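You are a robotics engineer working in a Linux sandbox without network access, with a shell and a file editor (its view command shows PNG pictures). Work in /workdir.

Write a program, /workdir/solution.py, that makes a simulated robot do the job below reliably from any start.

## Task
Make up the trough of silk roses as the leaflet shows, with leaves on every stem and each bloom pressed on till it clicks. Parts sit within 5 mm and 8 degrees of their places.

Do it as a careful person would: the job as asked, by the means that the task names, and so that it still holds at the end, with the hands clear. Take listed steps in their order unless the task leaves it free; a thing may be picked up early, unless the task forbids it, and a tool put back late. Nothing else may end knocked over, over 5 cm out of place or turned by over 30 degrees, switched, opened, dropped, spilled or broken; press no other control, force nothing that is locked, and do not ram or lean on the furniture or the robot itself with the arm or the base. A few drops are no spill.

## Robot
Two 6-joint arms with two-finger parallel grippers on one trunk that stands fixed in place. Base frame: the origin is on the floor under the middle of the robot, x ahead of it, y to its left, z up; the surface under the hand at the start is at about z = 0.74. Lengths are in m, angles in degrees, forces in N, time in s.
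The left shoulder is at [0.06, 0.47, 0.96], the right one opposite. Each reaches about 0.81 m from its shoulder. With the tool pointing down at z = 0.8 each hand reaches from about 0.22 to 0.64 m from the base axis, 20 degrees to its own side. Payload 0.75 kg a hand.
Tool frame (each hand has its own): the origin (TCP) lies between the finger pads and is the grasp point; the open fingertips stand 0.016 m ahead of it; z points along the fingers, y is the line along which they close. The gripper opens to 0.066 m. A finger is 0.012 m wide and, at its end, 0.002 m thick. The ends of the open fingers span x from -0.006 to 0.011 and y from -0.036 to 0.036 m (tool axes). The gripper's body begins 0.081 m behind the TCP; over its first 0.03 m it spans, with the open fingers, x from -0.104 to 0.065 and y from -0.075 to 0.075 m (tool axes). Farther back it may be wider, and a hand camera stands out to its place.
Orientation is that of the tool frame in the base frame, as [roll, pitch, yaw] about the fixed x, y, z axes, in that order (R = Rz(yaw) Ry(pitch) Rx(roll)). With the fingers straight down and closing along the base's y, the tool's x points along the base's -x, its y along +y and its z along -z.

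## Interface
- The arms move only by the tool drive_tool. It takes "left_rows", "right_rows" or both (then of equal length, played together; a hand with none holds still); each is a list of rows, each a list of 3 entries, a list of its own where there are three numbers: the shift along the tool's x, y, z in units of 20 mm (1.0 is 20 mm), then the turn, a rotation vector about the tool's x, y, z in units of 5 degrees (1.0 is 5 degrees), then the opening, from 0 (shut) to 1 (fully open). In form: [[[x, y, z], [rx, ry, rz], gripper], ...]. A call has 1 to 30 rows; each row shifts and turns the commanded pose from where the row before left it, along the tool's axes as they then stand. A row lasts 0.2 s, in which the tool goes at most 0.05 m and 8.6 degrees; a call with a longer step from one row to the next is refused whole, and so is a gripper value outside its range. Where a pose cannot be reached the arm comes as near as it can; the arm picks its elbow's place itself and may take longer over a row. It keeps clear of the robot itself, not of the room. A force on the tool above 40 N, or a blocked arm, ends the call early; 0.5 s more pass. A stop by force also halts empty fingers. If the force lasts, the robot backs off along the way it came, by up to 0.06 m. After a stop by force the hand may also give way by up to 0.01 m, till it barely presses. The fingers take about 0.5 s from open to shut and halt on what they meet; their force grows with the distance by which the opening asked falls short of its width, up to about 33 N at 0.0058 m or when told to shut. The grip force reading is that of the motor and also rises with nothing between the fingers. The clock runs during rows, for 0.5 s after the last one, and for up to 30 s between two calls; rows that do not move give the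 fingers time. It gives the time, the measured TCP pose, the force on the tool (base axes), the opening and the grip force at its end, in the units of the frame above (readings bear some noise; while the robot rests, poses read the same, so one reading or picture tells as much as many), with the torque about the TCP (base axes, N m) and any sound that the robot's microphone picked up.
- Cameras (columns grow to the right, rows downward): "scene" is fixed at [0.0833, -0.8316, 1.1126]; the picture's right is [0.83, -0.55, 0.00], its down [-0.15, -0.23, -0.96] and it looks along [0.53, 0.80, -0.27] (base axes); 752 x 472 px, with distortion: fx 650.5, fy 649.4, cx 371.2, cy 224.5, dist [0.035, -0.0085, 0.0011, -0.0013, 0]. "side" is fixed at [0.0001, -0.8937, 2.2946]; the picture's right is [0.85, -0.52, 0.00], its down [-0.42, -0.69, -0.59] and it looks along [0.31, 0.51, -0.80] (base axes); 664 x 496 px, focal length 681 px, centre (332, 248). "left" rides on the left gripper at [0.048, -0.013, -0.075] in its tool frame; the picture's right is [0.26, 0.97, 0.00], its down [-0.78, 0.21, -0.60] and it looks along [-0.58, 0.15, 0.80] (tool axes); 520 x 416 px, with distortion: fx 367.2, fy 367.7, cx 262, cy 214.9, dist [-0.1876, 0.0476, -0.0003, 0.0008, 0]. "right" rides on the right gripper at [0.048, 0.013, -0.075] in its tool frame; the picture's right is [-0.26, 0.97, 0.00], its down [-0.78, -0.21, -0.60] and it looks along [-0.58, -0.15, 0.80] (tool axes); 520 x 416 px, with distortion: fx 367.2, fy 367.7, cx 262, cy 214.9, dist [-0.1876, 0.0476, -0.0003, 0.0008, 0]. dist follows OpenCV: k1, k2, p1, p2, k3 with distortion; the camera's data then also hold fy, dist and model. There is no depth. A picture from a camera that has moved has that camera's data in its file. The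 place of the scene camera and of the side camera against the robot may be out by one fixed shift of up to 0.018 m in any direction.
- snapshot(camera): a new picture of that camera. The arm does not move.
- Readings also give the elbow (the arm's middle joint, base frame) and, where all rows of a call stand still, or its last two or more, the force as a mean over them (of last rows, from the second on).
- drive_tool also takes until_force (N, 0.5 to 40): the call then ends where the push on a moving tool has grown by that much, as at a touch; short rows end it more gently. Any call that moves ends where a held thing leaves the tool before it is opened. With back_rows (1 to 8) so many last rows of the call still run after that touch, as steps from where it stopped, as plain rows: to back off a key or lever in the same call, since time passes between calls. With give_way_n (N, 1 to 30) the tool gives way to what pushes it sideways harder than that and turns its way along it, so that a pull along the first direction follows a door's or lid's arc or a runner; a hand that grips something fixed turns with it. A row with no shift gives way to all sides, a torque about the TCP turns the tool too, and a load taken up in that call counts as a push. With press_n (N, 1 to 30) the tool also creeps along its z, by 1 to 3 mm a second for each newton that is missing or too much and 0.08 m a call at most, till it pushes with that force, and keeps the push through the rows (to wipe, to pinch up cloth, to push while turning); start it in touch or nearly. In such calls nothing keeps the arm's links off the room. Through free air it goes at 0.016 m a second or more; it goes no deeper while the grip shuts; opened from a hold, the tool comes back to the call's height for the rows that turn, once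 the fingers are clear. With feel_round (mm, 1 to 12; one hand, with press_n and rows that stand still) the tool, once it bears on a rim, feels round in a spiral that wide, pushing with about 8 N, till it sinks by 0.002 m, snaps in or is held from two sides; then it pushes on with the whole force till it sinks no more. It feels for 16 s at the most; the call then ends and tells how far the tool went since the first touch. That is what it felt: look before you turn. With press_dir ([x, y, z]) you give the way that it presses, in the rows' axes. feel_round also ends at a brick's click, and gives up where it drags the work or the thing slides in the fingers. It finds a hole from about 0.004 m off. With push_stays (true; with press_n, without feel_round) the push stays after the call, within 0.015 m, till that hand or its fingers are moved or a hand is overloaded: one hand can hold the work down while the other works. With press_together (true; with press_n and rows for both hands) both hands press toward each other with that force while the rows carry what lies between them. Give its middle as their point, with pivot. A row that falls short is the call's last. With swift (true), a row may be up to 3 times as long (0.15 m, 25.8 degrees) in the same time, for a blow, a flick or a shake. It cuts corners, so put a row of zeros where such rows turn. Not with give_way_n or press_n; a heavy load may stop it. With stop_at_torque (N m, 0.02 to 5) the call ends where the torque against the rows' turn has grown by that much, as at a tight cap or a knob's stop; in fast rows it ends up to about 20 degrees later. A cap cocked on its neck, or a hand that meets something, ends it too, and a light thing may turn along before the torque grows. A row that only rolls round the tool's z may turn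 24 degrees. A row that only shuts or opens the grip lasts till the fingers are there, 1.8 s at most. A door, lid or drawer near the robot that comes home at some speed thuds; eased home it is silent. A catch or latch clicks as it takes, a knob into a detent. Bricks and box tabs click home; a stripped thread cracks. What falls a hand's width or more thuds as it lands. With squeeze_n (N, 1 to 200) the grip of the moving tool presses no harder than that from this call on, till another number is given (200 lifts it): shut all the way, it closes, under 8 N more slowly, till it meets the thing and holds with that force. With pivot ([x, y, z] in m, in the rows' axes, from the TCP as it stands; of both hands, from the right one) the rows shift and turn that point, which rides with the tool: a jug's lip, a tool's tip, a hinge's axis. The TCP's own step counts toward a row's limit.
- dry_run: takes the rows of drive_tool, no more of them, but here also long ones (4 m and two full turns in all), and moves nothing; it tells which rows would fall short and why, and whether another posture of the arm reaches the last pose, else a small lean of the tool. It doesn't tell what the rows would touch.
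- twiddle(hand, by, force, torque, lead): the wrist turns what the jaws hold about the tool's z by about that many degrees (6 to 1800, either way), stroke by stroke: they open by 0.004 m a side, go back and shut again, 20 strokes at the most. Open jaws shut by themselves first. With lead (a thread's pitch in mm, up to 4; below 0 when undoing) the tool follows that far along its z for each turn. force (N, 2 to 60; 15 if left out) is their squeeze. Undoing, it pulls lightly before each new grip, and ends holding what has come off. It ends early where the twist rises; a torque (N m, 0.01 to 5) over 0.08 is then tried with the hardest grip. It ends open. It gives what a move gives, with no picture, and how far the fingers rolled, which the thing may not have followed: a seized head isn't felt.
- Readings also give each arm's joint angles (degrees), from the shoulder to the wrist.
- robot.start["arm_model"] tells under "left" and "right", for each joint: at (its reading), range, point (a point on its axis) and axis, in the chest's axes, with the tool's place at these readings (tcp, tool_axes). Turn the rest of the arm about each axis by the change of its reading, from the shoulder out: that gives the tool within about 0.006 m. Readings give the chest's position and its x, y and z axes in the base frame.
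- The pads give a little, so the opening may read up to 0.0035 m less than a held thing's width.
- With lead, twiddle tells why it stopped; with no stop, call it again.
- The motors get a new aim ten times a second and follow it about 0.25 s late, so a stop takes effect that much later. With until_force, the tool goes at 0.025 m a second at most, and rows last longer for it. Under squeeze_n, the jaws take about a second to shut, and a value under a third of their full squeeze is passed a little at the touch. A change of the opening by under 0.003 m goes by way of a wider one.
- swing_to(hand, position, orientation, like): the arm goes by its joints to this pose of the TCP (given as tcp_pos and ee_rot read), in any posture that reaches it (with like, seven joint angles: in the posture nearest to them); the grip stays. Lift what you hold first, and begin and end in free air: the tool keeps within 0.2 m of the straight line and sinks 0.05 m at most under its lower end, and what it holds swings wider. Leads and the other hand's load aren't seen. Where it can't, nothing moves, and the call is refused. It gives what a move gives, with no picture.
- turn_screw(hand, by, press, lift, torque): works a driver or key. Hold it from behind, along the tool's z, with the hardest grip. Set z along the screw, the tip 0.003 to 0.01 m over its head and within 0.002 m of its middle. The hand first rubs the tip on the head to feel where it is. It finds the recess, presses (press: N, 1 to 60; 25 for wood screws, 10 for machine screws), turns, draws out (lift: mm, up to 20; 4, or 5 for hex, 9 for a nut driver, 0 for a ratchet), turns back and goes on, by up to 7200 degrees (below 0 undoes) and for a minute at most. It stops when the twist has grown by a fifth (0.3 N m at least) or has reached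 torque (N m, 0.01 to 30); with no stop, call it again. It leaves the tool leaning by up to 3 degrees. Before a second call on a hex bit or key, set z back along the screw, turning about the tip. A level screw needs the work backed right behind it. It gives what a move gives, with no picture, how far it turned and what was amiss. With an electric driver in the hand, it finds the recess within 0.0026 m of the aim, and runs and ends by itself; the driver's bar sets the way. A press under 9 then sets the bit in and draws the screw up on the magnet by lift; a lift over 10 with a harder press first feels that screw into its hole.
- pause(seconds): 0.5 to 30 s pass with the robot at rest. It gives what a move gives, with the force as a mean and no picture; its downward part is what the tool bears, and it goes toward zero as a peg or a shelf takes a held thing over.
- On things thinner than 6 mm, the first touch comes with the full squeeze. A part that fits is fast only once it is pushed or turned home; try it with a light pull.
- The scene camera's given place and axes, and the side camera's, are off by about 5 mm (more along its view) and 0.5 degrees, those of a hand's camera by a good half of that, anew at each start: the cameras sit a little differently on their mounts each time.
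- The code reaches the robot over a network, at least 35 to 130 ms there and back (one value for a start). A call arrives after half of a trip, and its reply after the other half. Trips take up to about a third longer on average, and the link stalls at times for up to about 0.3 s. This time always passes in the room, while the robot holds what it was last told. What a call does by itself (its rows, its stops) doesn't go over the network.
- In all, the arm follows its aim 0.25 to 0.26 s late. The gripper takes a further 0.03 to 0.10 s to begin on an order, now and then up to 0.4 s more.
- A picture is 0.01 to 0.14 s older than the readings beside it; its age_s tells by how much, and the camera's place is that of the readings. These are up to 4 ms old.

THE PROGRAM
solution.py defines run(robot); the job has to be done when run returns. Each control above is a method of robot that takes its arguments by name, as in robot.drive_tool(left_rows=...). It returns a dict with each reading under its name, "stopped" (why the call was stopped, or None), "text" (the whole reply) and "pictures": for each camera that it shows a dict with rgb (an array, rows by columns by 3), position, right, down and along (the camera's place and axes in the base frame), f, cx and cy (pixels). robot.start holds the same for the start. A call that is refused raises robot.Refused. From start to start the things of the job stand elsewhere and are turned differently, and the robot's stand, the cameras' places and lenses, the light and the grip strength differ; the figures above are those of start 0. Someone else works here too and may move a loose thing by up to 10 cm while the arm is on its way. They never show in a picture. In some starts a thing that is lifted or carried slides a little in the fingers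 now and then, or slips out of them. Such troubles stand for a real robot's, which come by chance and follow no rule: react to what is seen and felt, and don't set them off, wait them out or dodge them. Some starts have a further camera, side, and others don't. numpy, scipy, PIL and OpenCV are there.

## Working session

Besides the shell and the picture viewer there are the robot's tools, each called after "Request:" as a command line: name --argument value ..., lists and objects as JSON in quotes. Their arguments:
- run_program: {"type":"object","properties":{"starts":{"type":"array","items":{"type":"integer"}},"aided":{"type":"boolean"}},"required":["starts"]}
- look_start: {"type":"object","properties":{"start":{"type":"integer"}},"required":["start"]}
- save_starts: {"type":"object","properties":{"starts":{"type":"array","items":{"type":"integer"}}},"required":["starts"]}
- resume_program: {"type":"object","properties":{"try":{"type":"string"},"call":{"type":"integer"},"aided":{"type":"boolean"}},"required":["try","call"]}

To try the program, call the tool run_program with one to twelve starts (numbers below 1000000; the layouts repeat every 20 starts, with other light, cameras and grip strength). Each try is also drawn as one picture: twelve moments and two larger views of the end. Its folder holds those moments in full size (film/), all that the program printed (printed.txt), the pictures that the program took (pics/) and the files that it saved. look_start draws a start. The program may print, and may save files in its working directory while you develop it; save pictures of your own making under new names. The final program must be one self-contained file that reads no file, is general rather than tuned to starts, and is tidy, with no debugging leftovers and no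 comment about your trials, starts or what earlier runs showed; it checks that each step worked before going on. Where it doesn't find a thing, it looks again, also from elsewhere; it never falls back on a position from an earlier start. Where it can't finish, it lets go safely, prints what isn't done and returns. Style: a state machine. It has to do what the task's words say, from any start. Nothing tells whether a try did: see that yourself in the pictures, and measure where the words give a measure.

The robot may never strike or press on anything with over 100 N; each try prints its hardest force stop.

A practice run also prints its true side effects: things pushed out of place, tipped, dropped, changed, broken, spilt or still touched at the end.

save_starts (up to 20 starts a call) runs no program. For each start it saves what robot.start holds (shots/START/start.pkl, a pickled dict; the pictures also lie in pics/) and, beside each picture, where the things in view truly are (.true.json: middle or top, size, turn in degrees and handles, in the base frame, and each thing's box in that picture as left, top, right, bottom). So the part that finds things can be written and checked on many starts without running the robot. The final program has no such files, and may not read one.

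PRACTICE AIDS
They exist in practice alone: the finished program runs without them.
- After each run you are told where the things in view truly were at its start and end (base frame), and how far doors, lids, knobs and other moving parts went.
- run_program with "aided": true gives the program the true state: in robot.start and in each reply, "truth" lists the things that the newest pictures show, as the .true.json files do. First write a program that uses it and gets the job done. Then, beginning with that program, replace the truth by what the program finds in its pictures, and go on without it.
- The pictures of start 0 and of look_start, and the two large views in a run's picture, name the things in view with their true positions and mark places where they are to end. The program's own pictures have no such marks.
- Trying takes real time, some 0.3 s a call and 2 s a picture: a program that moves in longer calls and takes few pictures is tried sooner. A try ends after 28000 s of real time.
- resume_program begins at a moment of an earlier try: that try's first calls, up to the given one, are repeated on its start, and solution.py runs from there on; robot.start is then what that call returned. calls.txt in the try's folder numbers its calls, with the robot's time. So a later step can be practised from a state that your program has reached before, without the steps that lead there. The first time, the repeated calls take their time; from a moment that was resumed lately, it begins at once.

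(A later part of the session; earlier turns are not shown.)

```bash
cd /workdir; cat src/e_find.py
```

```text
# ---------------------------------------------------------------- parts

def ring_of_balls(radius, z, size):
    return np.array([[*(radius * heading(a) + z * UP), size] for a in range(0, 360, 40)])


def upright_frame(axis):
    """A part's own axes; for a lying part, x points down."""
    return frame(axis, heading(0) if abs(axis[2]) > 0.9 else -UP)


class Part:
    """A stem, whorl or bloom, by the middle of its lower end and its axis; in the tool's frame while held."""

    def __init__(self, kind, sort, base, axis=UP):
        self.kind, self.sort, self.base, self.axis = kind, sort, base, axis
        self.arm = self.grip = self.slot = None
        if kind == "stem":
            self.length = STEM_LENGTH[sort]
            self.shape = chain_of_balls(0.003 * UP, (self.length - 0.003) * UP, 0.004, 0.006)
            self.rod = (STEM_RADIUS, 0.004, self.length - PIN_LENGTH)
        elif kind == "whorl":
            self.length = WHORL_HEIGHT
            self.shape = np.vstack([ring_of_balls(0.02, 0.003, 0.006), [0, 0, 0.01, 0.008]])
            self.rod = (HUB_RADIUS, 0.009, 0.0175)
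        else:
            self.length = BLOOM_HEIGHT
            self.shape = np.vstack([ring_of_balls(0.016, 0.029, 0.01), [0, 0, 0.029, 0.012], [0, 0, 0.008, 0.008]])
            self.rod = (CALYX_RADIUS, 0.001, 0.011)

    def __str__(self):
        return f"{self.sort} {self.kind}"

    def line(self):
        if self.arm is None:
            return self.base, self.axis
        p, R = self.arm.pose()
        return p + R @ self.base, R @ self.axis

    def put(self, base, axis):
        p, R = (np.zeros(3), np.eye(3)) if self.arm is None else self.arm.pose()
        self.base, self.axis = R.T @ (base - p), R.T @ unit(axis)

    def change_hands(self, arm, grip=None):
        line = self.line()
        self.arm, self.grip = arm, grip
        self.put(*line)

    def balls(self):
        return placed(self.shape, self.base, upright_frame(self.axis))


# ---------------------------------------------------------------- measuring a part that is about where expected

STEP = 0.0004    # m a cell, across a rod


def rod_evidence(patch, radius):
    """How much each cell looks like the middle of a green rod: an edge on both sides, green between."""
    patch = cv2.GaussianBlur(patch, (0, 0), 0.8)
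    edge = np.abs(np.gradient(np.sqrt(patch + 4), axis=1)).max(-1)
    edge = edge / (edge + 0.25)
    cells, rows = np.arange(patch.shape[1], dtype=np.float32), np.arange(len(patch), dtype=np.float32)
    left, right = (cv2.remap(edge, *np.meshgrid(cells + np.float32(s * radius / STEP), rows), cv2.INTER_LINEAR)
                   for s in (-1, 1))
    return np.sqrt(left * right) * cv2.blur(greenness(patch), (int(1.4 * radius / STEP) | 1, 1))


def find_rod(view, low, high, radius, reach, lean):
    """The line of a rod near a guess as a view sees it: its ends, the way across, the score, and the stretch in sight."""
    length = np.linalg.norm(high - low)
    slants = int(lean * length / 2 / STEP) + 1
    margin = int(radius / STEP) + slants + 3
    side, n = unit(cross(high - low, view.p - low)), int(reach / STEP) + margin
    line = np.linspace(low, high, int(length / 0.001) + 2)
    evidence = rod_evidence(view.sample(line[:, None] + np.outer(np.arange(-n, n + 1) * STEP, side)), radius)
    rows, cells = evidence.shape
    score = np.array([cv2.warpAffine(evidence, np.float32([[1, 2 * k / (rows - 1), -k], [0, 1, 0]]), (cells, rows),
                                     flags=cv2.INTER_LINEAR | cv2.WARP_INVERSE_MAP).mean(0)
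                      for k in range(-slants, slants + 1)])[:, margin:-margin]
    best = peak(np.pad(score, ((1, 1), (0, 0)), constant_values=0))
    if best is None:
        return low, high, side, 0.0, None
    slant, offset = best - [slants + 1, n - margin]
    shares = np.linspace(0, 1, rows)
    weight = at_pixels(evidence, np.c_[n + offset + slant * (2 * shares - 1), np.arange(rows)]) ** 2 + 1e-6
    middle = np.average(shares, weights=weight)
    half = np.sqrt(3 * np.average((shares - middle) ** 2, weights=weight))
    return (low + (offset - slant) * STEP * side, high + (offset + slant) * STEP * side, side, score.max(),
            np.clip([middle - half, middle + half], 0, 1))


def find_end(view, end, outward, radius, reach):
    """Where a green rod ends, near a guess on its line; None where that can't be seen."""
    sight = unit(end - view.p)
    side = unit(cross(outward, sight))
    along = np.arange(-reach - 0.004, reach + 0.004, STEP)
    flanks = np.array([-1, 1]) * max(radius - 0.0017, 0.0003)
    points = end + along[:, None, None] * outward + np.outer(flanks, side)
    green, clear = view.sample(points, view.green).min(1), view.sample(points, view.clear).mean(1)
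    step = np.convolve(green, np.repeat([-0.1, 0.1], 10), "valid")
    k = step.argmax() + 10
    if step.max() < 0.6 or clear[k + 6:k + 12].sum() < 3:
        return None
    face = np.sqrt(radius ** 2 - flanks[0] ** 2) / np.tan(np.arccos(abs(sight @ outward)))
    return end + (along[k] - STEP / 2 - face) * outward


def sight_part(view, part, rod, reach, lean, end=None):
    """What a view of one rod of a part tells of its line: (height on it, point seen, direction measured, its error)."""
    base, axis = part.line()
    radius, first, last = rod
    low, high, side, score, stretch = find_rod(view, base + first * axis, base + last * axis, radius, reach, lean)
    if score < (0.2 if last - first > 0.03 else 0.3):
        return []
    error = 0.0002 + 0.001 * np.linalg.norm(view.p - base) * (1 if radius <= STEM_RADIUS else 2)
    found = [(first + share * (last - first), low + share * (high - low), side, error) for share in stretch]
    if end is not None:
        height, outward = (part.length, axis) if end == "top" else (0, -axis)
        guess = base + height * axis
        guess = guess + side * ((low + (high - low) * np.clip((height - first) / (last - first), *stretch) - guess) @ side)
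        point = find_end(view, guess, outward, 0.0016 if part.kind == "stem" else radius, 0.008)
        if point is not None:
            point += outward * (0.0015 if (part.kind, end) == ("stem", "base") else 0)    # the foot's point is too thin to show
            found.append((height, point, unit(cross(side, point - view.p)), 2 * error))
    return found


def adjust_part(part, sightings, pivot, shift, tilt):
    """Move a part's line to agree with sightings; it may shift (at a height) and tilt by about the given amounts."""
    base, axis = part.line()
    R = np.eye(3) if part.arm is None else part.arm.pose()[1]
    A = np.array([np.r_[way @ R, (height - pivot) * way @ R] / error for height, _, way, error in sightings])
    b = np.array([(point - base - height * axis) @ way / error for height, point, way, error in sightings])
    prior = np.diag(np.r_[shift, tilt] ** -2.0)
    prior[3:, 3:] += 1e8 * np.outer(axis @ R, axis @ R)
    change = np.zeros(6)
    for scale in (100, 6, 3, 3):
        trust = 1 / (1 + ((b - A @ change) / scale) ** 2)
        change = np.linalg.solve((A.T * trust) @ A + prior, (A.T * trust) @ b)
    turned = unit(axis + R @ change[3:])
    part.put(base + R @ change[:3] + pivot * (axis - turned), turned)


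def locate_calyx(bloom, views):
    """Shift a held bloom to where the views show a green calyx of its width, free below and with petals above."""
    base, axis = bloom.line()
    steps = np.arange(-10, 11) * 0.0015
    shifts = np.stack(np.meshgrid(steps, steps, steps), -1).reshape(-1, 1, 3)
    inside = [(s, h) for s in (-4, 0, 4) for h in (2, 5, 8)]
    outside = [(s, h) for s in (-8, 8) for h in (1, 4, 7)] + [(s, h) for s in (-3, 3) for h in (-4, 26)]
    score = -np.linalg.norm(shifts[:, 0], axis=1) / 0.06
    for view in views:
        cell = 0.001 * np.array([unit(cross(axis, view.p - base)), axis])
        score += (view.sample(base + shifts + inside @ cell, view.green).mean(1)
                  - view.sample(base + shifts + outside @ cell, view.green).mean(1))
    bloom.put(base + shifts[score.argmax(), 0], axis)
    return np.linalg.norm(shifts[score.argmax()])


def adjust_row(views, holes, spread):
    """The holder's six holes, from the eyelets seen near a guess that is good to about `spread`."""
    A, b = [], []
    for view in views:
        for ring in find_rings(view, "eyelet", holes[:, 2].mean(), holes.mean(0), 0.175):
            k = np.linalg.norm(holes - ring, axis=1).argmin()
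            if np.linalg.norm(holes[k] - ring) < 0.022:
                error = 0.0002 + 0.0015 * np.linalg.norm(ring - view.p)
                for way in frame(unit(ring - view.p), UP).T[:2]:
                    A.append(np.r_[(1 - k / 5) * way, k / 5 * way] / error)
                    b.append((ring - holes[k]) @ way / error)
    if not A:
        return holes, 0
    A, b, along = np.array(A), np.array(b), unit(holes[5] - holes[0])
    prior = np.diag(np.tile(spread, 2) ** -2.0) + 1e8 * np.outer(np.r_[along, -along], np.r_[along, -along])
    change = np.zeros(6)
    for scale in (100, 5, 2, 2):
        trust = 1 / (1 + ((b - A @ change) / scale) ** 2)
        change = np.linalg.solve((A.T * trust) @ A + prior, (A.T * trust) @ b)
    holes = holes + np.linspace(change[:3], change[3:], 6)
    return row_of_holes(holes.mean(0), holes[0] - holes[5]), len(b) // 2


def sight_rose(stem, hole, views, crowned):
    """Measure how a stem stands near a hole; gives how many views showed its upper end, or the bloom's calyx there."""
    top = stem.length
    head = (CALYX_RADIUS, top - PIN_LENGTH, top) if crowned else (PIN_RADIUS, top - 0.009, top - 0.002)
    rods = [(STEM_RADIUS, HOLE_DEPTH + 0.003, top - 0.05), (STEM_RADIUS, top - 0.024, top - 0.011), head]
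    stem.put(hole - HOLE_DEPTH * UP, UP)
    for reach, lean in ((0.011, 0.045), (0.0025, 0.015)):
        seen = [[sight_part(view, stem, rod, reach, lean, "top" if rod is head and not crowned else None) for rod in rods]
                for view in views]
        stem.put(hole - HOLE_DEPTH * UP, UP)
        if not any(map(any, seen)):
            return 0
        adjust_part(stem, [sight for some in seen for rod in some for sight in rod], HOLE_DEPTH / 2, [0.0015, 0.0015, 0.001], [0.025] * 3)
    return sum(bool(neck or head) for _, neck, head in seen)


def row_of_holes(middle, along):
    """Six holes, the leftmost first."""
    return middle + np.outer(np.arange(2.5, -3, -1) * HOLE_PITCH, unit(along) * np.sign(along[1]))


# ---------------------------------------------------------------- finding things anywhere on the table

def blend(views, points, image="rgb", elevations=(-90, 90)):
    """The mean of what the views show at some points, and how many of them see each point."""
    total, count = 0, 0
    low, high = np.sin(np.array(elevations) * DEG)
    for view in views:
        distance = np.linalg.norm(points - view.p, axis=-1)
        steep = (view.p[2] - points[..., 2]) / distance
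        u = view.project(points).astype(np.float32)
        shown, clear = (cv2.remap(getattr(view, name), u[..., 0], u[..., 1], cv2.INTER_LINEAR)
                        for name in (image, "clear"))
        seen = np.float32((clear > 0.99) & (steep >= low) & (steep <= high) & (distance < 0.6))
        total, count = total + (shown.T * seen.T).T, count + seen
    return (total.T / np.maximum(count, 1).T).T, count


def summits(score, floor, apart):
    cells = np.argwhere((score > floor) & (score == maximum_filter(score, apart)))
    found = []
    for cell in sorted(cells, key=lambda c: -score[tuple(c)]):
        if all(np.abs(cell - other).max() > apart / 2 for other in found):
            found.append(cell)
    return [tuple(cell) for cell in found]


def table_grid(z, step):
    return grid(np.arange(0.28, 0.8, step), np.arange(-0.6, 0.6, step), z)


def clusters(points, radius):
    groups = []
    for point in points:
        near = [g for g in groups if np.linalg.norm(np.mean(g, 0) - point) < radius]
        near[0].append(point) if near else groups.append([point])
    return [(np.median(g, 0), len(g)) for g in sorted(groups, key=len, reverse=True)]


def find_trough(views, board):
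    """The holes as they will lie once the holder is in the trough: a light rim around a dark hollow."""
    def template(angle, step, size):
        cells = grid(*(np.arange(-n, n + 1) * step for n in size), 0) @ rot(UP * angle * DEG)
        beyond = np.abs(cells[..., :2]) - np.array(TROUGH_MOUTH) / 2
        weight = np.where(beyond.argmax(-1) == 0, 4, 1)
        rim, hollow = (weight * np.clip((0.004 - np.abs(beyond.max(-1) - at)) / step + 0.5, 0, 1) for at in (0.004, -0.004))
        return np.float32(rim / rim.sum() - hollow / hollow.sum())

    def brightness(points):
        image, count = blend(views, points, elevations=(33, 90))
        return np.float32(np.log(np.where(count > 1, image[..., 0], 130) + 20)), greenness(image)

    points = table_grid(board + TROUGH_HEIGHT, 0.003)
    grey, green = brightness(points)
    plain = 1 - cv2.dilate(np.float32(cv2.blur(green, (7, 7)) > 0.8), np.ones((5, 5)))
    scores = {a: cv2.filter2D(grey, -1, template(a, 0.003, (63, 63))) * plain for a in np.arange(0, 180, 1.5)}
    angle = max(scores, key=lambda a: scores[a].max())
    middle = points[np.unravel_index(scores[angle].argmax(), grey.shape)]
    for _ in range(2):
        R = rot(UP * angle * DEG)
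        grey = brightness(middle + grid(np.arange(-200, 201) * 0.001, np.arange(-40, 41) * 0.001, 0) @ R.T)[0]
        turns = np.arange(-1.5, 1.6, 0.25)
        score = np.array([cv2.matchTemplate(grey, template(a, 0.001, (192, 34)), cv2.TM_CCORR) for a in turns])
        k, i, _ = np.unravel_index(score.argmax(), score.shape)
        shift, turn = peak(score[k]), peak(score[:, i])
        if shift is None or turn is None or score.max() < 0.15:
            return None
        middle = middle + R @ np.r_[(shift - [8, 6]) * 0.001, 0]
        angle += turns[0] + 0.25 * turn[0]
    return row_of_holes(middle + (TROUGH_FLOOR + HOLDER_HEIGHT - TROUGH_HEIGHT) * UP, heading(angle))


def find_holder(views, z):
    """The holder's holes, taken to lie at height z."""
    rings = [c for c, _ in clusters([c for view in views for c in find_rings(view, "eyelet", z)], 0.008)]
    rows = [row_of_holes((a + b) / 2, a - b) for a in rings for b in rings
            if abs(np.linalg.norm(a - b) - 5 * HOLE_PITCH) < 0.01]
    rows = [row for row in rows if (cdist(row, rings).min(1) < 0.006).sum() >= 4]
    return adjust_row(views, rows[0], [0.005, 0.005, 0.001])[0] if rows else None


def find_whorls(views, board):
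    """Whorls that lie right side up."""
    hubs = clusters([c for view in views for c in find_rings(view, "hub", board + WHORL_HEIGHT)], 0.008)
    return [Part("whorl", "leaf", hub - WHORL_HEIGHT * UP) for hub, count in hubs if count > 1]


def stand_up(part, views):
    """Refine where a stem stands in its rack or a bloom on its peg; gives how many views saw it."""
    rod = (STEM_RADIUS, 0.05, part.rod[2]) if part.kind == "stem" else (CALYX_RADIUS, 0.001, 0.005)
    seen = [sight_part(view, part, rod, 0.005, 0.03) for view in views if np.linalg.norm(view.p - part.base) < 0.45]
    if any(seen):
        adjust_part(part, sum(seen, []), part.rod[2], [0.004, 0.004, 1e-5], [1e-4] * 3)
    return sum(map(bool, seen))


def find_stems(views, board):
    """Stems that stand in their racks: columns that are green from every side."""
    points = table_grid(board + RACK_FLOOR, 0.002)
    layers = [blend(views, points + height * UP, "green") for height in (0.085, 0.105, 0.125)]
    found = []
    for cell in summits(cv2.blur(np.mean([green * (count > 2) for green, count in layers], 0), (2, 2)), 0.45, 9):
        stem = Part("stem", "short", points[cell])
        if stand_up(stem, views) > 1:
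            heights = np.arange(0.05, 0.23, 0.001)
            green, count = blend(views, stem.base + heights[None, :, None] * UP, "green")
            length = heights[np.cumsum((green[0] - 0.6) * count[0]).argmax()]
            found += [Part("stem", sort, stem.base) for sort, full in STEM_LENGTH.items()
                      if abs(full - 0.003 - length) < 0.013 and green[0, heights < length].mean() > 0.8]
    return found


def petal_colour(rgb):
    ratio = (rgb[1] + 5) / (rgb[0] + 5)
    return "red" if ratio < 0.33 else "pink" if ratio < 0.74 else "cream"


def find_blooms(views, board):
    """Blooms that stand on their pegs: a small green calyx, and over it a disc of a hue of its own."""
    points = table_grid(board + PEG_HEIGHT + 0.005, 0.002)
    green, count = blend(views, points, "green", (8, 42))
    green *= count > 2
    around = np.array([heading(a) for a in range(0, 360, 15)]) * np.array([0.006, 0.012, 0.019, 0.03])[:, None, None]
    found = []
    for cell in summits(cv2.blur(green, (3, 3)) - 2 * cv2.blur(green, (21, 21)), 0.33, 15):
        bloom = Part("bloom", None, points[cell] - 0.005 * UP)
        rgb = blend(views, bloom.base + 0.029 * UP + around, elevations=(15, 90))[0]
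        hue = np.diff(np.log(rgb + 10))
        contrast = np.linalg.norm(hue[:3].mean(0) - hue[3], axis=-1)
        if np.percentile(contrast, 25) > 0.037 and greenness(rgb[:3]).mean() < 0.15:
            stand_up(bloom, views)
            bloom.sort = petal_colour(rgb[:2].mean((0, 1)))
            found.append(bloom)
    return found


def find_parts(views, board):
    """Stems, whorls and blooms; where two finds share a place, the plainer kind counts."""
    found = []
    for find in (find_stems, find_whorls, find_blooms):
        found += [part for part in find(views, board)
                  if part.kind != "bloom" or all(np.linalg.norm(part.base - other.base) > 0.045 for other in found)]
    return found
```

```bash
cd /workdir; cat src/g_rig.py src/h_plan.py
```

```text
# ---------------------------------------------------------------- motion

FAST, SLOW = 0.04, 0.008    # m a row
STRETCHED = 7 * DEG


def eased(length):
    """Shares of a way that is `length` full rows long, starting and ending gently."""
    n = int(np.ceil(length))
    ramp = 2 if length > 3 else 1 if length > 0.5 else 0
    k = np.arange(max(n, 1) + ramp)
    speed = np.minimum(np.minimum(k + 1, k[::-1] + 1), ramp + 1)
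    return np.cumsum(speed) / speed.sum()


def corners(way):
    """The postures of a way by the joints, with a short leg of its own wherever the wrist passes its stretched pose."""
    found = [way[0]]
    for a, b in zip(way, way[1:]):
        if a[4] * b[4] < 0:
            middle = a + (b - a) * a[4] / (a[4] - b[4])
            found += [np.r_[middle[:4], np.sign(q[4]) * STRETCHED, middle[5]] for q in (a, b)]
        found.append(b)
    return found


class Trouble(Exception):
    """A step did not go as planned."""


class Rig:
    """Both arms and their cameras."""

    def __init__(self, robot):
        self.robot = robot
        self.arms = {hand: Arm(robot.start, hand) for hand in HANDS}
        self.sounds = []

    def take(self, reply):
        for arm in self.arms.values():
            arm.read(reply)
        return self.listen(reply)

    def listen(self, reply):
        self.sounds += [line for line in reply["text"].split("\n") if line.startswith("heard")]
        return reply

    def heard(self, *words):
        return any(word in sound for sound in self.sounds for word in words)

    def look(self, hand):
        return View(self.arms[hand], self.listen(self.robot.snapshot(camera=hand))["pictures"][hand])

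    def anchor(self, hand, q=None):
        """Rows are steps from the commanded pose; a swing, on the spot if need be, makes that pose known."""
        arm = self.arms[hand]
        q = arm.q if q is None else q
        command = q + arm.lead(q, np.zeros(6))
        p, R = arm.chain(command)[:2]
        angles = Rotation.from_matrix(R).as_euler("xyz", degrees=True)
        self.take(self.robot.swing_to(hand=hand, position=p.tolist(), orientation=angles.tolist(),
                                      like=np.insert(q / DEG, 2, 0).tolist()))
        arm.aim(command)

    def sweep(self, hand, goal, q=None):
        """Postures on the way by the joints to another posture."""
        arm = self.arms[hand]
        q = arm.q if q is None else q
        poses = [arm.chain(q + share * (goal - q))[:2] for share in np.linspace(0, 1, 7)]
        rows = sum(max(np.linalg.norm(b[0] - a[0]) / FAST, np.linalg.norm(rotvec(a[1].T @ b[1])) / (7 * DEG))
                   for a, b in zip(poses, poses[1:]))
        return [q + share * (goal - q) for share in eased(rows)]

    def send(self, commands, **options):
        """Drive through joint commands, splitting steps that are too long for a row."""
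        count = max(map(len, commands.values()))
        rows = {hand: [] for hand in commands}
        for k in range(count):
            steps = {h: (self.arms[h].command, c[min(k, len(c) - 1)]) for h, c in commands.items()}
            parts = 1
            for hand, (_, goal) in steps.items():
                (p0, R0), (p, R) = self.arms[hand].commanded, self.arms[hand].chain(goal)[:2]
                need = max(np.linalg.norm(p - p0) / 0.048, np.linalg.norm(rotvec(R0.T @ R)) / (8.2 * DEG))
                parts = max(parts, int(np.ceil(need)))
            for hand, (first, goal) in steps.items():
                rows[hand] += self.arms[hand].rows(np.linspace(first, goal, parts + 1)[1:])
        for k in range(0, len(rows[hand]), 30):
            reply = self.take(self.robot.drive_tool(**{h + "_rows": r[k:k + 30] for h, r in rows.items()}, **options))
            if reply["stopped"] or "out of reach" in reply["text"]:
                for hand in commands:
                    self.arms[hand].aim(self.arms[hand].q)
                raise Trouble(reply["stopped"] or "out of reach")

    def play(self, paths, free=True, wrist=True):
        """Follow lists of postures, then leave each command in the middle of its joint's friction."""
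        commands, senses, before = {}, {}, {}
        for hand, postures in paths.items():
            arm = self.arms[hand]
            led, senses[hand] = arm.commands(postures)
            commands[hand] = np.array(led + [led[-1], led[-1], postures[-1] + arm.lead(postures[-1], np.zeros(6))])
            if not wrist:
                commands[hand][:, 3:] = arm.command[3:]
            before[hand] = arm.q
        self.send(commands)
        if free:
            for hand in paths:
                self.arms[hand].learn(before[hand], commands[hand][-2], senses[hand])

    def move(self, speed=FAST, free=True, **ways):
        """Go straight from pose to pose; two hands keep in step."""
        paths = {hand: [self.arms[hand].q] for hand in ways}
        for goals in zip(*ways.values()):
            starts = [self.arms[hand].pose(paths[hand][-1]) for hand in ways]
            legs = [(p - p0, rotvec(R0.T @ R)) for (p0, R0), (p, R) in zip(starts, goals)]
            for share in eased((np.linalg.norm(legs, axis=2) / [speed, 7 * DEG]).max()):
                for hand, (p0, R0), (shift, turn) in zip(ways, starts, legs):
                    q, short = self.arms[hand].solve(p0 + share * shift, R0 @ rot(share * turn), paths[hand][-1])
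                    if short > 0.002:
                        raise Trouble(f"the {hand} arm can't reach {np.round(p0 + shift, 3)}")
                    paths[hand].append(q)
        self.play({hand: path[1:] for hand, path in paths.items()}, free)

    def inch(self, speed, free, point, **poses):
        """Bring a point of each tool to where some poses near by have it. The wrist sticks and slips, so it stays still."""
        paths = {}
        for hand, pose in poses.items():
            arm = self.arms[hand]
            start, goal = (p + R @ point for p, R in (arm.pose(), pose))
            shares = eased(np.linalg.norm(goal - start) / speed)
            paths[hand] = [arm.shifted(point, start + share * (goal - start)) for share in shares]
        self.play(paths, free, wrist=False)

    def follow(self, hand, way):
        """Go by the joints through the corners of a way. Rows can't pass the stretched wrist; a swing can."""
        path = []
        for a, b in zip(way, way[1:]):
            if a[4] * b[4] > 0:
                path += self.sweep(hand, b, a)
            else:
                if path:
                    self.play({hand: path})
                path = []
                self.anchor(hand, b)
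        self.play({hand: path})
        if np.abs(self.arms[hand].q - way[-1]).max() > 20 * DEG:
            self.anchor(hand, way[-1])

    def settle(self, tolerance, point=np.zeros(3), **poses):
        """Go to poses near by, and correct until a point of each tool is really there."""
        self.move(SLOW, **{hand: [pose] for hand, pose in poses.items()})
        for _ in range(3):
            now = {hand: self.arms[hand].pose() for hand in poses}
            misses = [now[hand][0] - p + (now[hand][1] - R) @ point for hand, (p, R) in poses.items()]
            if np.linalg.norm(np.multiply(misses, [1, 1, 0.5]), axis=1).max() < tolerance:
                break
            self.inch(SLOW, True, point, **poses)
            tolerance *= 1.25

    def open(self, squeeze=None, **widths):
        for hand, width in widths.items():
            self.arms[hand].grip = float(np.clip(width / OPEN, 0, 1))
        options = {} if squeeze is None else {"squeeze_n": squeeze}
        self.send({hand: [self.arms[hand].command] * 2 for hand in widths}, **options)


# ---------------------------------------------------------------- planning

# Where along a part the fingers take it (below 0: from its top), with which point of the pads, the tool's
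# dips against the part in order of liking, the opening to come with, the widths that mean a hold, the squeeze,
# and how far off the middle between the fingers the part may then lie.
Grip = namedtuple("Grip", "height point dips opening widths squeeze play")
SHAFT = Grip(0.076, (0.002, 0, 0.004), (22, 30, 14, 38), 0.026, (0.0012, 0.008), 200, 0.0004)
NECK = SHAFT._replace(height=-0.025)
HUB = Grip(0.016, (0.004, 0, 0.009), (42, 36, 50, 60), 0.03, (0.007, 0.016), 18, 0.0004)
PETALS = Grip(0.036, (0, 0, 0), (50, 42, 58, 35, 66), OPEN, (0.038, 0.057), 20, 0.002)
CALYX = Grip(0.0025, (0.004, 0, 0.009), (-12, -20), 0.026, (0.007, 0.015), 25, 0.0004)
GENTLE = CALYX._replace(opening=0.032, squeeze=2)
# For each kind: the grip that fits it in place, and the two grips of a handover.
GRIPS = {"stem": (SHAFT, NECK, SHAFT), "whorl": (HUB, None, None), "bloom": (PETALS, PETALS, CALYX)}
# How far a part sinks from where it meets its seat until it is home.
TRAVEL = {"stem": HOLE_DEPTH, "whorl": COLLAR_BELOW_TOP, "bloom": PIN_LENGTH}
HOVER, BACK_OFF, HOLDER_OPENING, ARMS_APART = 0.035, 0.055, 0.056, 0.01
REST = np.array([15, -20, 110, 0, 65, 0]) * DEG

Choice = namedtuple("Choice", "cost what postures")
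NO_CHOICE = Choice(np.inf, None, None)


def hold_of(part, grip, dip):
    """A part's base and axis in the frame of a tool that grips it."""
    axis = -np.array([np.cos(dip * DEG), 0, np.sin(dip * DEG)])
    return np.array(grip.point) - grip.height % part.length * axis, axis


def tool_for(hold, base, axis, spin):
    """The tool's pose that has a held part at a place, with the fingers turned by `spin` about the part."""
    R = upright_frame(axis) @ rot(UP * spin * DEG) @ frame(hold[1], UP).T
    return base - R @ hold[0], R


def row_frame(holes):
    return holes.mean(0), frame(UP, holes[0] - holes[5])


def on_row(hold, holes):
    """The pose of a tool that is given in the frame of a row of holes."""
    middle, R = row_frame(holes)
    return middle + R @ hold[0], R @ hold[1]


def raised(pose, height):
    return pose[0] + height * UP, pose[1]


def backed(pose, distance=BACK_OFF):
    return pose[0] - distance * pose[1][:, 2], pose[1]


def lookout(part, pose):
    """The pose from which a hand sees a part just before it takes it."""
    return raised(backed(pose), 0.022 if part.kind == "whorl" else 0)


class Scene:
    """What is known to be on the table."""

    def __init__(self, board):
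        self.board = board
        self.trough = self.holes = None
        self.parts, self.stands = [], np.zeros((0, 4))

    def fitted(self, kind, slot):
        return next((part for part in self.parts if (part.kind, part.slot) == (kind, slot)), None)

    def mouth(self, kind, slot):
        """Where a part's base meets its seat."""
        if kind == "stem":
            return self.holes[slot]
        stem = self.fitted("stem", slot)
        return stem.base + stem.length * stem.axis

    def thread(self, slot):
        """Put the whorl and the bloom of a slot where they sit on its stem."""
        stem = self.fitted("stem", slot)
        for kind in ("whorl", "bloom"):
            if (part := self.fitted(kind, slot)) is not None:
                part.put(stem.base + (stem.length - TRAVEL[kind]) * stem.axis, stem.axis)

    def lean(self, slot):
        """Where the middle of a bloom is from its place, seen from above."""
        base, axis = self.fitted("bloom", slot).line()
        return (base + BLOOM_HEIGHT / 2 * axis - self.trough[slot]) * [1, 1, 0]

    def plumb(self, slot):
        """The line along which a stem is let go: between its foot and its place, as the holder has play in the trough."""
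        stem = self.fitted("stem", slot)
        return self.holes[slot] if stem is None else (stem.base + HOLE_DEPTH / 2 * stem.axis + self.trough[slot]) / 2

    def note_stands(self):
        """The racks under the stems and the pegs under the blooms."""
        stems = [part.base for part in self.parts if (part.kind, part.slot) == ("stem", None)]
        racks = [[*(a + b) / 2 + 0.012 * UP, 0.028] for a in stems for b in stems if np.linalg.norm(a - b) < 0.085]
        pegs = [[*part.base - 0.002 * UP, 0.012] for part in self.parts if (part.kind, part.slot) == ("bloom", None)]
        self.stands = np.unique(np.vstack([self.stands, *racks, *pegs]).round(3), axis=0)

    def balls(self, skip=()):
        skipped = {id(thing) for thing in skip}
        found = [self.stands] + [part.balls() for part in self.parts if part.arm is None and id(part) not in skipped]
        for holes, half, top, radius in ((self.trough, (0.188, 0.034), -0.017, 0.014), (self.holes, (0.175, 0.02), 0, 0.012)):
            if holes is not None and id(holes) not in skipped:
                x, y = (np.linspace(radius - h, h - radius, int(h / 0.009) + 1) for h in half)
                cells = np.vstack([grid(x, y, top - z).reshape(-1, 3) for z in (0.8 * radius, 0.036)])
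                found.append(placed(np.c_[cells, np.full(len(cells), radius)], *row_frame(holes)))
        return np.vstack(found)


class Planner:
    """Chooses postures and ways that keep the arms clear of everything."""

    def __init__(self, rig, scene):
        self.rig, self.scene = rig, scene

    def load(self, arm):
        return [ball for part in self.scene.parts if part.arm is arm for ball in part.balls()]

    def other_arm(self, hand):
        arm = self.rig.arms[OTHER[hand]]
        return arm.balls(arm.q, arm.width, self.load(arm))

    def gaps(self, balls, obstacles):
        nearest = (cdist(balls[:, :3], obstacles[:, :3]) - obstacles[:, 3]).min(1)
        return np.minimum(nearest, balls[:, 2] - self.scene.board) - balls[:, 3]

    def room(self, hand):
        """How near a hand and its load are to anything else."""
        arm = self.rig.arms[hand]
        return self.gaps(arm.balls(arm.q, arm.width, self.load(arm)), np.vstack([self.scene.balls(), self.other_arm(hand)])).min()

    def rate(self, arm, poses, width, obstacles):
        """What it costs to work through some poses, and the postures for them."""
        postures, best = [arm.postures(*pose) for pose in poses], (np.inf, None)
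        for first in postures[0] if all(postures) else []:
            way = np.array([min(some, key=lambda q: np.abs(q - first).max()) for some in postures])
            elbow, twist, wrist = np.abs(way + arm.error[ZERO])[:, 2:5].T / DEG
            cost = ((max(0, 26 - wrist.min()) / 10) ** 2 + (twist.max() / 130) ** 4 + (max(0, 50 - elbow.min()) / 14) ** 2
                    + np.abs(first - arm.q).max() / 6)
            if cost < best[0] and wrist.min() > 8 and np.ptp(way, axis=0).max() < 60 * DEG:
                gaps = np.min([self.gaps(arm.balls(q, width), obstacles) for q in way], 0)
                if gaps.min() > -0.003:
                    best = min(best, (cost + 3 * np.exp(-gaps / 0.004).sum(), way), key=lambda b: b[0])
        return best

    def best(self, hand, options, width, obstacles):
        """The best of some (cost, what, poses)."""
        best = NO_CHOICE
        for cost, what, poses in sorted(options, key=lambda option: option[0]):
            if cost >= best.cost:
                break
            extra, postures = self.rate(self.rig.arms[hand], poses, width, obstacles)
            if cost + extra < best.cost:
                best = Choice(cost + extra, what, postures)
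        return best

    def spins(self, hand, place):
        ahead = self.rig.arms[hand].azimuth(place)
        return [((turn / 70) ** 2, ahead + turn) for turn in range(-70, 71, 7)]

    def holder_grip(self, hand):
        """Where a hand takes its end of the holder, in the holder's frame."""
        scene, options = self.scene, []
        for offset in (0.15, 0.135, 0.12, 0.1):
            for dip in (60, 66, 72, 80):
                hold = np.array([SIDE[hand] * offset, 0, 0.002]), tool_axes(90 + 90 * SIDE[hand], dip)
                start, end = on_row(hold, scene.holes), on_row(hold, scene.trough)
                options.append((8 * (0.15 - offset) + (dip - 60) / 30, hold, [raised(start, 0.07), start, raised(end, 0.055), end]))
        return self.best(hand, options, HOLDER_OPENING, scene.balls([scene.holes, scene.trough]))

    def pick(self, hand, part, grip, dip):
        """How to turn the hand to take a part from where it is."""
        spins = self.spins(hand, part.base) if part.axis[2] > 0.9 else [(abs(s) / 20, s) for s in range(-45, 46, 15)]
        grasps = [(cost, spin, tool_for(hold_of(part, grip, dip), part.base, part.axis, spin)) for cost, spin in spins]
        options = [(cost, spin, [lookout(part, pose), backed(pose, 0.025), pose, raised(pose, 0.05)])
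                   for cost, spin, pose in grasps]
        return self.best(hand, options, grip.opening, self.scene.balls([part]))

    def fit(self, hand, kind, slot, grip, hold):
        """How to turn the hand to put a held part on its seat."""
        mouth, options = self.scene.mouth(kind, slot), []
        for cost, spin in self.spins(hand, mouth):
            pose = tool_for(hold, mouth, UP, spin)
            home = raised(pose, -TRAVEL[kind])
            options.append((cost, spin, [raised(pose, HOVER), pose, home, backed(home, 0.025), backed(home)]))
        return self.best(hand, options, grip.opening, self.scene.balls([self.scene.fitted("stem", slot)]))

    def fetch(self, parts, slot):
        """Which part to take for a seat, with which hand, grip, dip and spin, and whether to hand it over."""
        kind, best = parts[0].kind, NO_CHOICE
        direct, giving, taking = GRIPS[kind]
        ways = [(k / 4 + self.fit(hand, kind, slot, direct, hold_of(parts[0], direct, dip)).cost, hand, direct, dip, False)
                for hand in HANDS for k, dip in enumerate(direct.dips)]
        for hand in HANDS if giving else ():
            onward = 4 + self.fit(OTHER[hand], kind, slot, taking, hold_of(parts[0], taking, taking.dips[0])).cost
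            ways += [(onward + k / 4, hand, giving, dip, True) for k, dip in enumerate(giving.dips)]
        for cost, hand, grip, dip, passing in sorted(ways, key=lambda way: way[0]):
            for part in parts if cost < best.cost else ():
                pick = self.pick(hand, part, grip, dip)
                if cost + pick.cost < best.cost:
                    best = Choice(cost + pick.cost, (part, hand, grip, dip, pick.what, passing), pick.postures)
        return best

    def meeting(self, part, slot):
        """Where the holding hand offers a part, and the dip and spin with which the other takes it."""
        giver, grip, best = part.arm, GRIPS[part.kind][2], NO_CHOICE
        taker, obstacles = OTHER[giver.hand], self.scene.balls()
        dips = [(k / 4 + self.fit(taker, part.kind, slot, grip, hold_of(part, grip, dip)).cost, dip)
                for k, dip in enumerate(grip.dips)]
        height = self.scene.board + (0.11 if part.kind == "stem" else 0.2)
        for place in ([0.42, 0, height], [0.38, 0, height], [0.42, 0, height + 0.05]):
            for spin in SIDE[taker] * np.array([70, 85]):
                cost, postures = self.rate(giver, [tool_for((part.base, part.axis), place, UP, spin)], OPEN, obstacles)
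                if cost < best.cost:
                    grasps = [(dip_cost, (dip, -spin), tool_for(hold_of(part, grip, dip), place, UP, -spin))
                              for dip_cost, dip in dips]
                    take = self.best(taker, [(c, what, [backed(pose), pose]) for c, what, pose in grasps], grip.opening,
                                     np.vstack([obstacles, giver.balls(postures[0], giver.width)]))
                    if cost + take.cost < best.cost:
                        best = Choice(cost + take.cost, (*take.what, take.postures), postures)
        return best

    def parking(self, part):
        """Where and how the held part can be put down on the board."""
        hand, obstacles, options = part.arm.hand, self.scene.balls(), []
        for place in grid(np.array([0.46, 0.4]), SIDE[hand] * np.arange(0.4, -0.1, -0.06), self.scene.board).reshape(-1, 3):
            for axis in (heading(90), heading(-90), UP):
                base = place + (0.001 if axis is UP else 0.026 if part.kind == "bloom" else 0.012) * UP
                if gap(placed(part.shape, base, upright_frame(axis)), obstacles) > 0.01:
                    pose = tool_for((part.base, part.axis), base, axis, part.arm.azimuth(place) if axis is UP else 0)
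                    options.append((3 * ((axis is UP) != (part.kind == "whorl")), pose, [raised(pose, 0.05), pose, backed(pose)]))
        return self.best(hand, options, part.grip.opening, obstacles)

    def outlook(self, hand, target, elevation, bearings=(), slot=None, keep_off=()):
        """A posture whose camera has a free view of a target (in a slot), best at right angles to some bearings."""
        arm, options = self.rig.arms[hand], []
        other = np.vstack([self.other_arm(hand), np.reshape(keep_off, (-1, 4))])
        greens = np.reshape([ball for part in self.scene.parts if part.arm is None and (slot is None or part.slot != slot)
                             for ball in part.balls()] + [[9, 9, 9, 0]], (-1, 4))
        screens = np.vstack([greens, other[np.linalg.norm(other[:, :3] - target, axis=1) > 0.04]])
        for azimuth in arm.azimuth(target) + np.arange(-64, 65, 8):
            for distance, tilt in ((0.18, 28), (0.22, 28), (0.2, 40), (0.26, 28)):
                R = tool_axes(azimuth, elevation + tilt)
                p = target - distance * tool_axes(azimuth, elevation)[:, 2] - R @ (arm.mount[0] * [1, 0, 1])
                sight = unit(target - p - R @ arm.mount[0])
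                before = gap(chain_of_balls(target - 0.02 * sight, target - 0.12 * sight, 0, 0.008), screens)
                behind = gap(chain_of_balls(target, target + 0.16 * sight, 0, 0.008), greens)
                cost = (8 * (distance - 0.18) + 8 * np.exp(-max(before, 0) / 0.007) + 3 * np.exp(-max(behind, 0) / 0.01)
                        + sum(4 * np.cos((azimuth - taken) * DEG) ** 4 for taken in bearings))
                options.append((cost, None, [(p, R)]))
        return self.best(hand, options, OPEN, np.vstack([self.scene.balls(), other + [0, 0, 0, ARMS_APART + 0.003]]))

    def route(self, hand, goal):
        """Postures to pass on a safe way to a goal, or None."""
        arm = self.rig.arms[hand]
        width, load = max(arm.width, arm.grip * OPEN), self.load(arm)
        obstacles = np.vstack([self.scene.balls(), self.other_arm(hand)])
        ends = [(arm.pose(q)[0], self.gaps(arm.balls(q, width, load), obstacles).min()) for q in (arm.q, goal)]
        legs = {}

        def slack(a, b):
            """Room to spare along a leg; near the ends of the way less room is asked."""
            key = (a.tobytes(), b.tobytes())
            if key not in legs:
                legs[key] = np.inf
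                for q in np.linspace(a, b, int(np.abs(b - a) @ [0.7, 0.7, 0.5, 0.15, 0.3, 0.1] / 0.02) + 2):
                    asked = min(0.022, *(room + 0.15 * np.linalg.norm(arm.pose(q)[0] - p) for p, room in ends)) - 0.003
                    legs[key] = min(legs[key], self.gaps(arm.balls(q, width, load), obstacles).min() - asked)
                    if legs[key] < 0:
                        break
            return legs[key]

        def asides(q):
            p, R = arm.pose(q)
            back = -heading(bearing(R[:, 2]))
            shifts = ((0.06, 0), (0.04, 0.07), (0.13, 0.03), (0, 0.08), (0.12, 0.12), (0.2, 0.06))
            reached = (arm.postures(p + up * UP + out * back, R) for up, out in shifts)
            nearest = (min(some, key=lambda r: np.abs(r - q).max()) for some in reached if some)
            return [[]] + [[r] for r in nearest if abs(r[4]) > STRETCHED]

        def length(way):
            return sum(np.abs(b - a) @ [1, 1, 0.7, 0.15, 0.3, 0.1] + 0.2 for a, b in zip(way, way[1:]))

        ways = [corners([arm.q, *first, *middle, *last, goal])
                for first in asides(arm.q) for last in asides(goal) for middle in ([], [REST])]
        for way in sorted(ways, key=length):
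            if min(room for _, room in ends[1:]) > -0.002 and all(slack(a, b) >= 0 for a, b in zip(way, way[1:])):
                return way
        return None

    def travel(self, hand, postures):
        """Go to the first of the postures for some work; the other arm, if it is empty, makes room for way and work."""
        if postures is None:
            raise Trouble(f"no posture of the {hand} arm fits")
        way, other = self.route(hand, postures[0]), OTHER[hand]
        room = min(gap(self.rig.arms[hand].balls(q, OPEN), self.other_arm(hand)) for q in postures)
        if (way is None or room < ARMS_APART) and not self.load(self.rig.arms[other]):
            if (aside := self.route(other, REST)) is not None:
                self.rig.follow(other, aside)
                way = self.route(hand, postures[0])
        if way is None:
            raise Trouble(f"no free way for the {hand} arm")
        self.rig.follow(hand, way)
```

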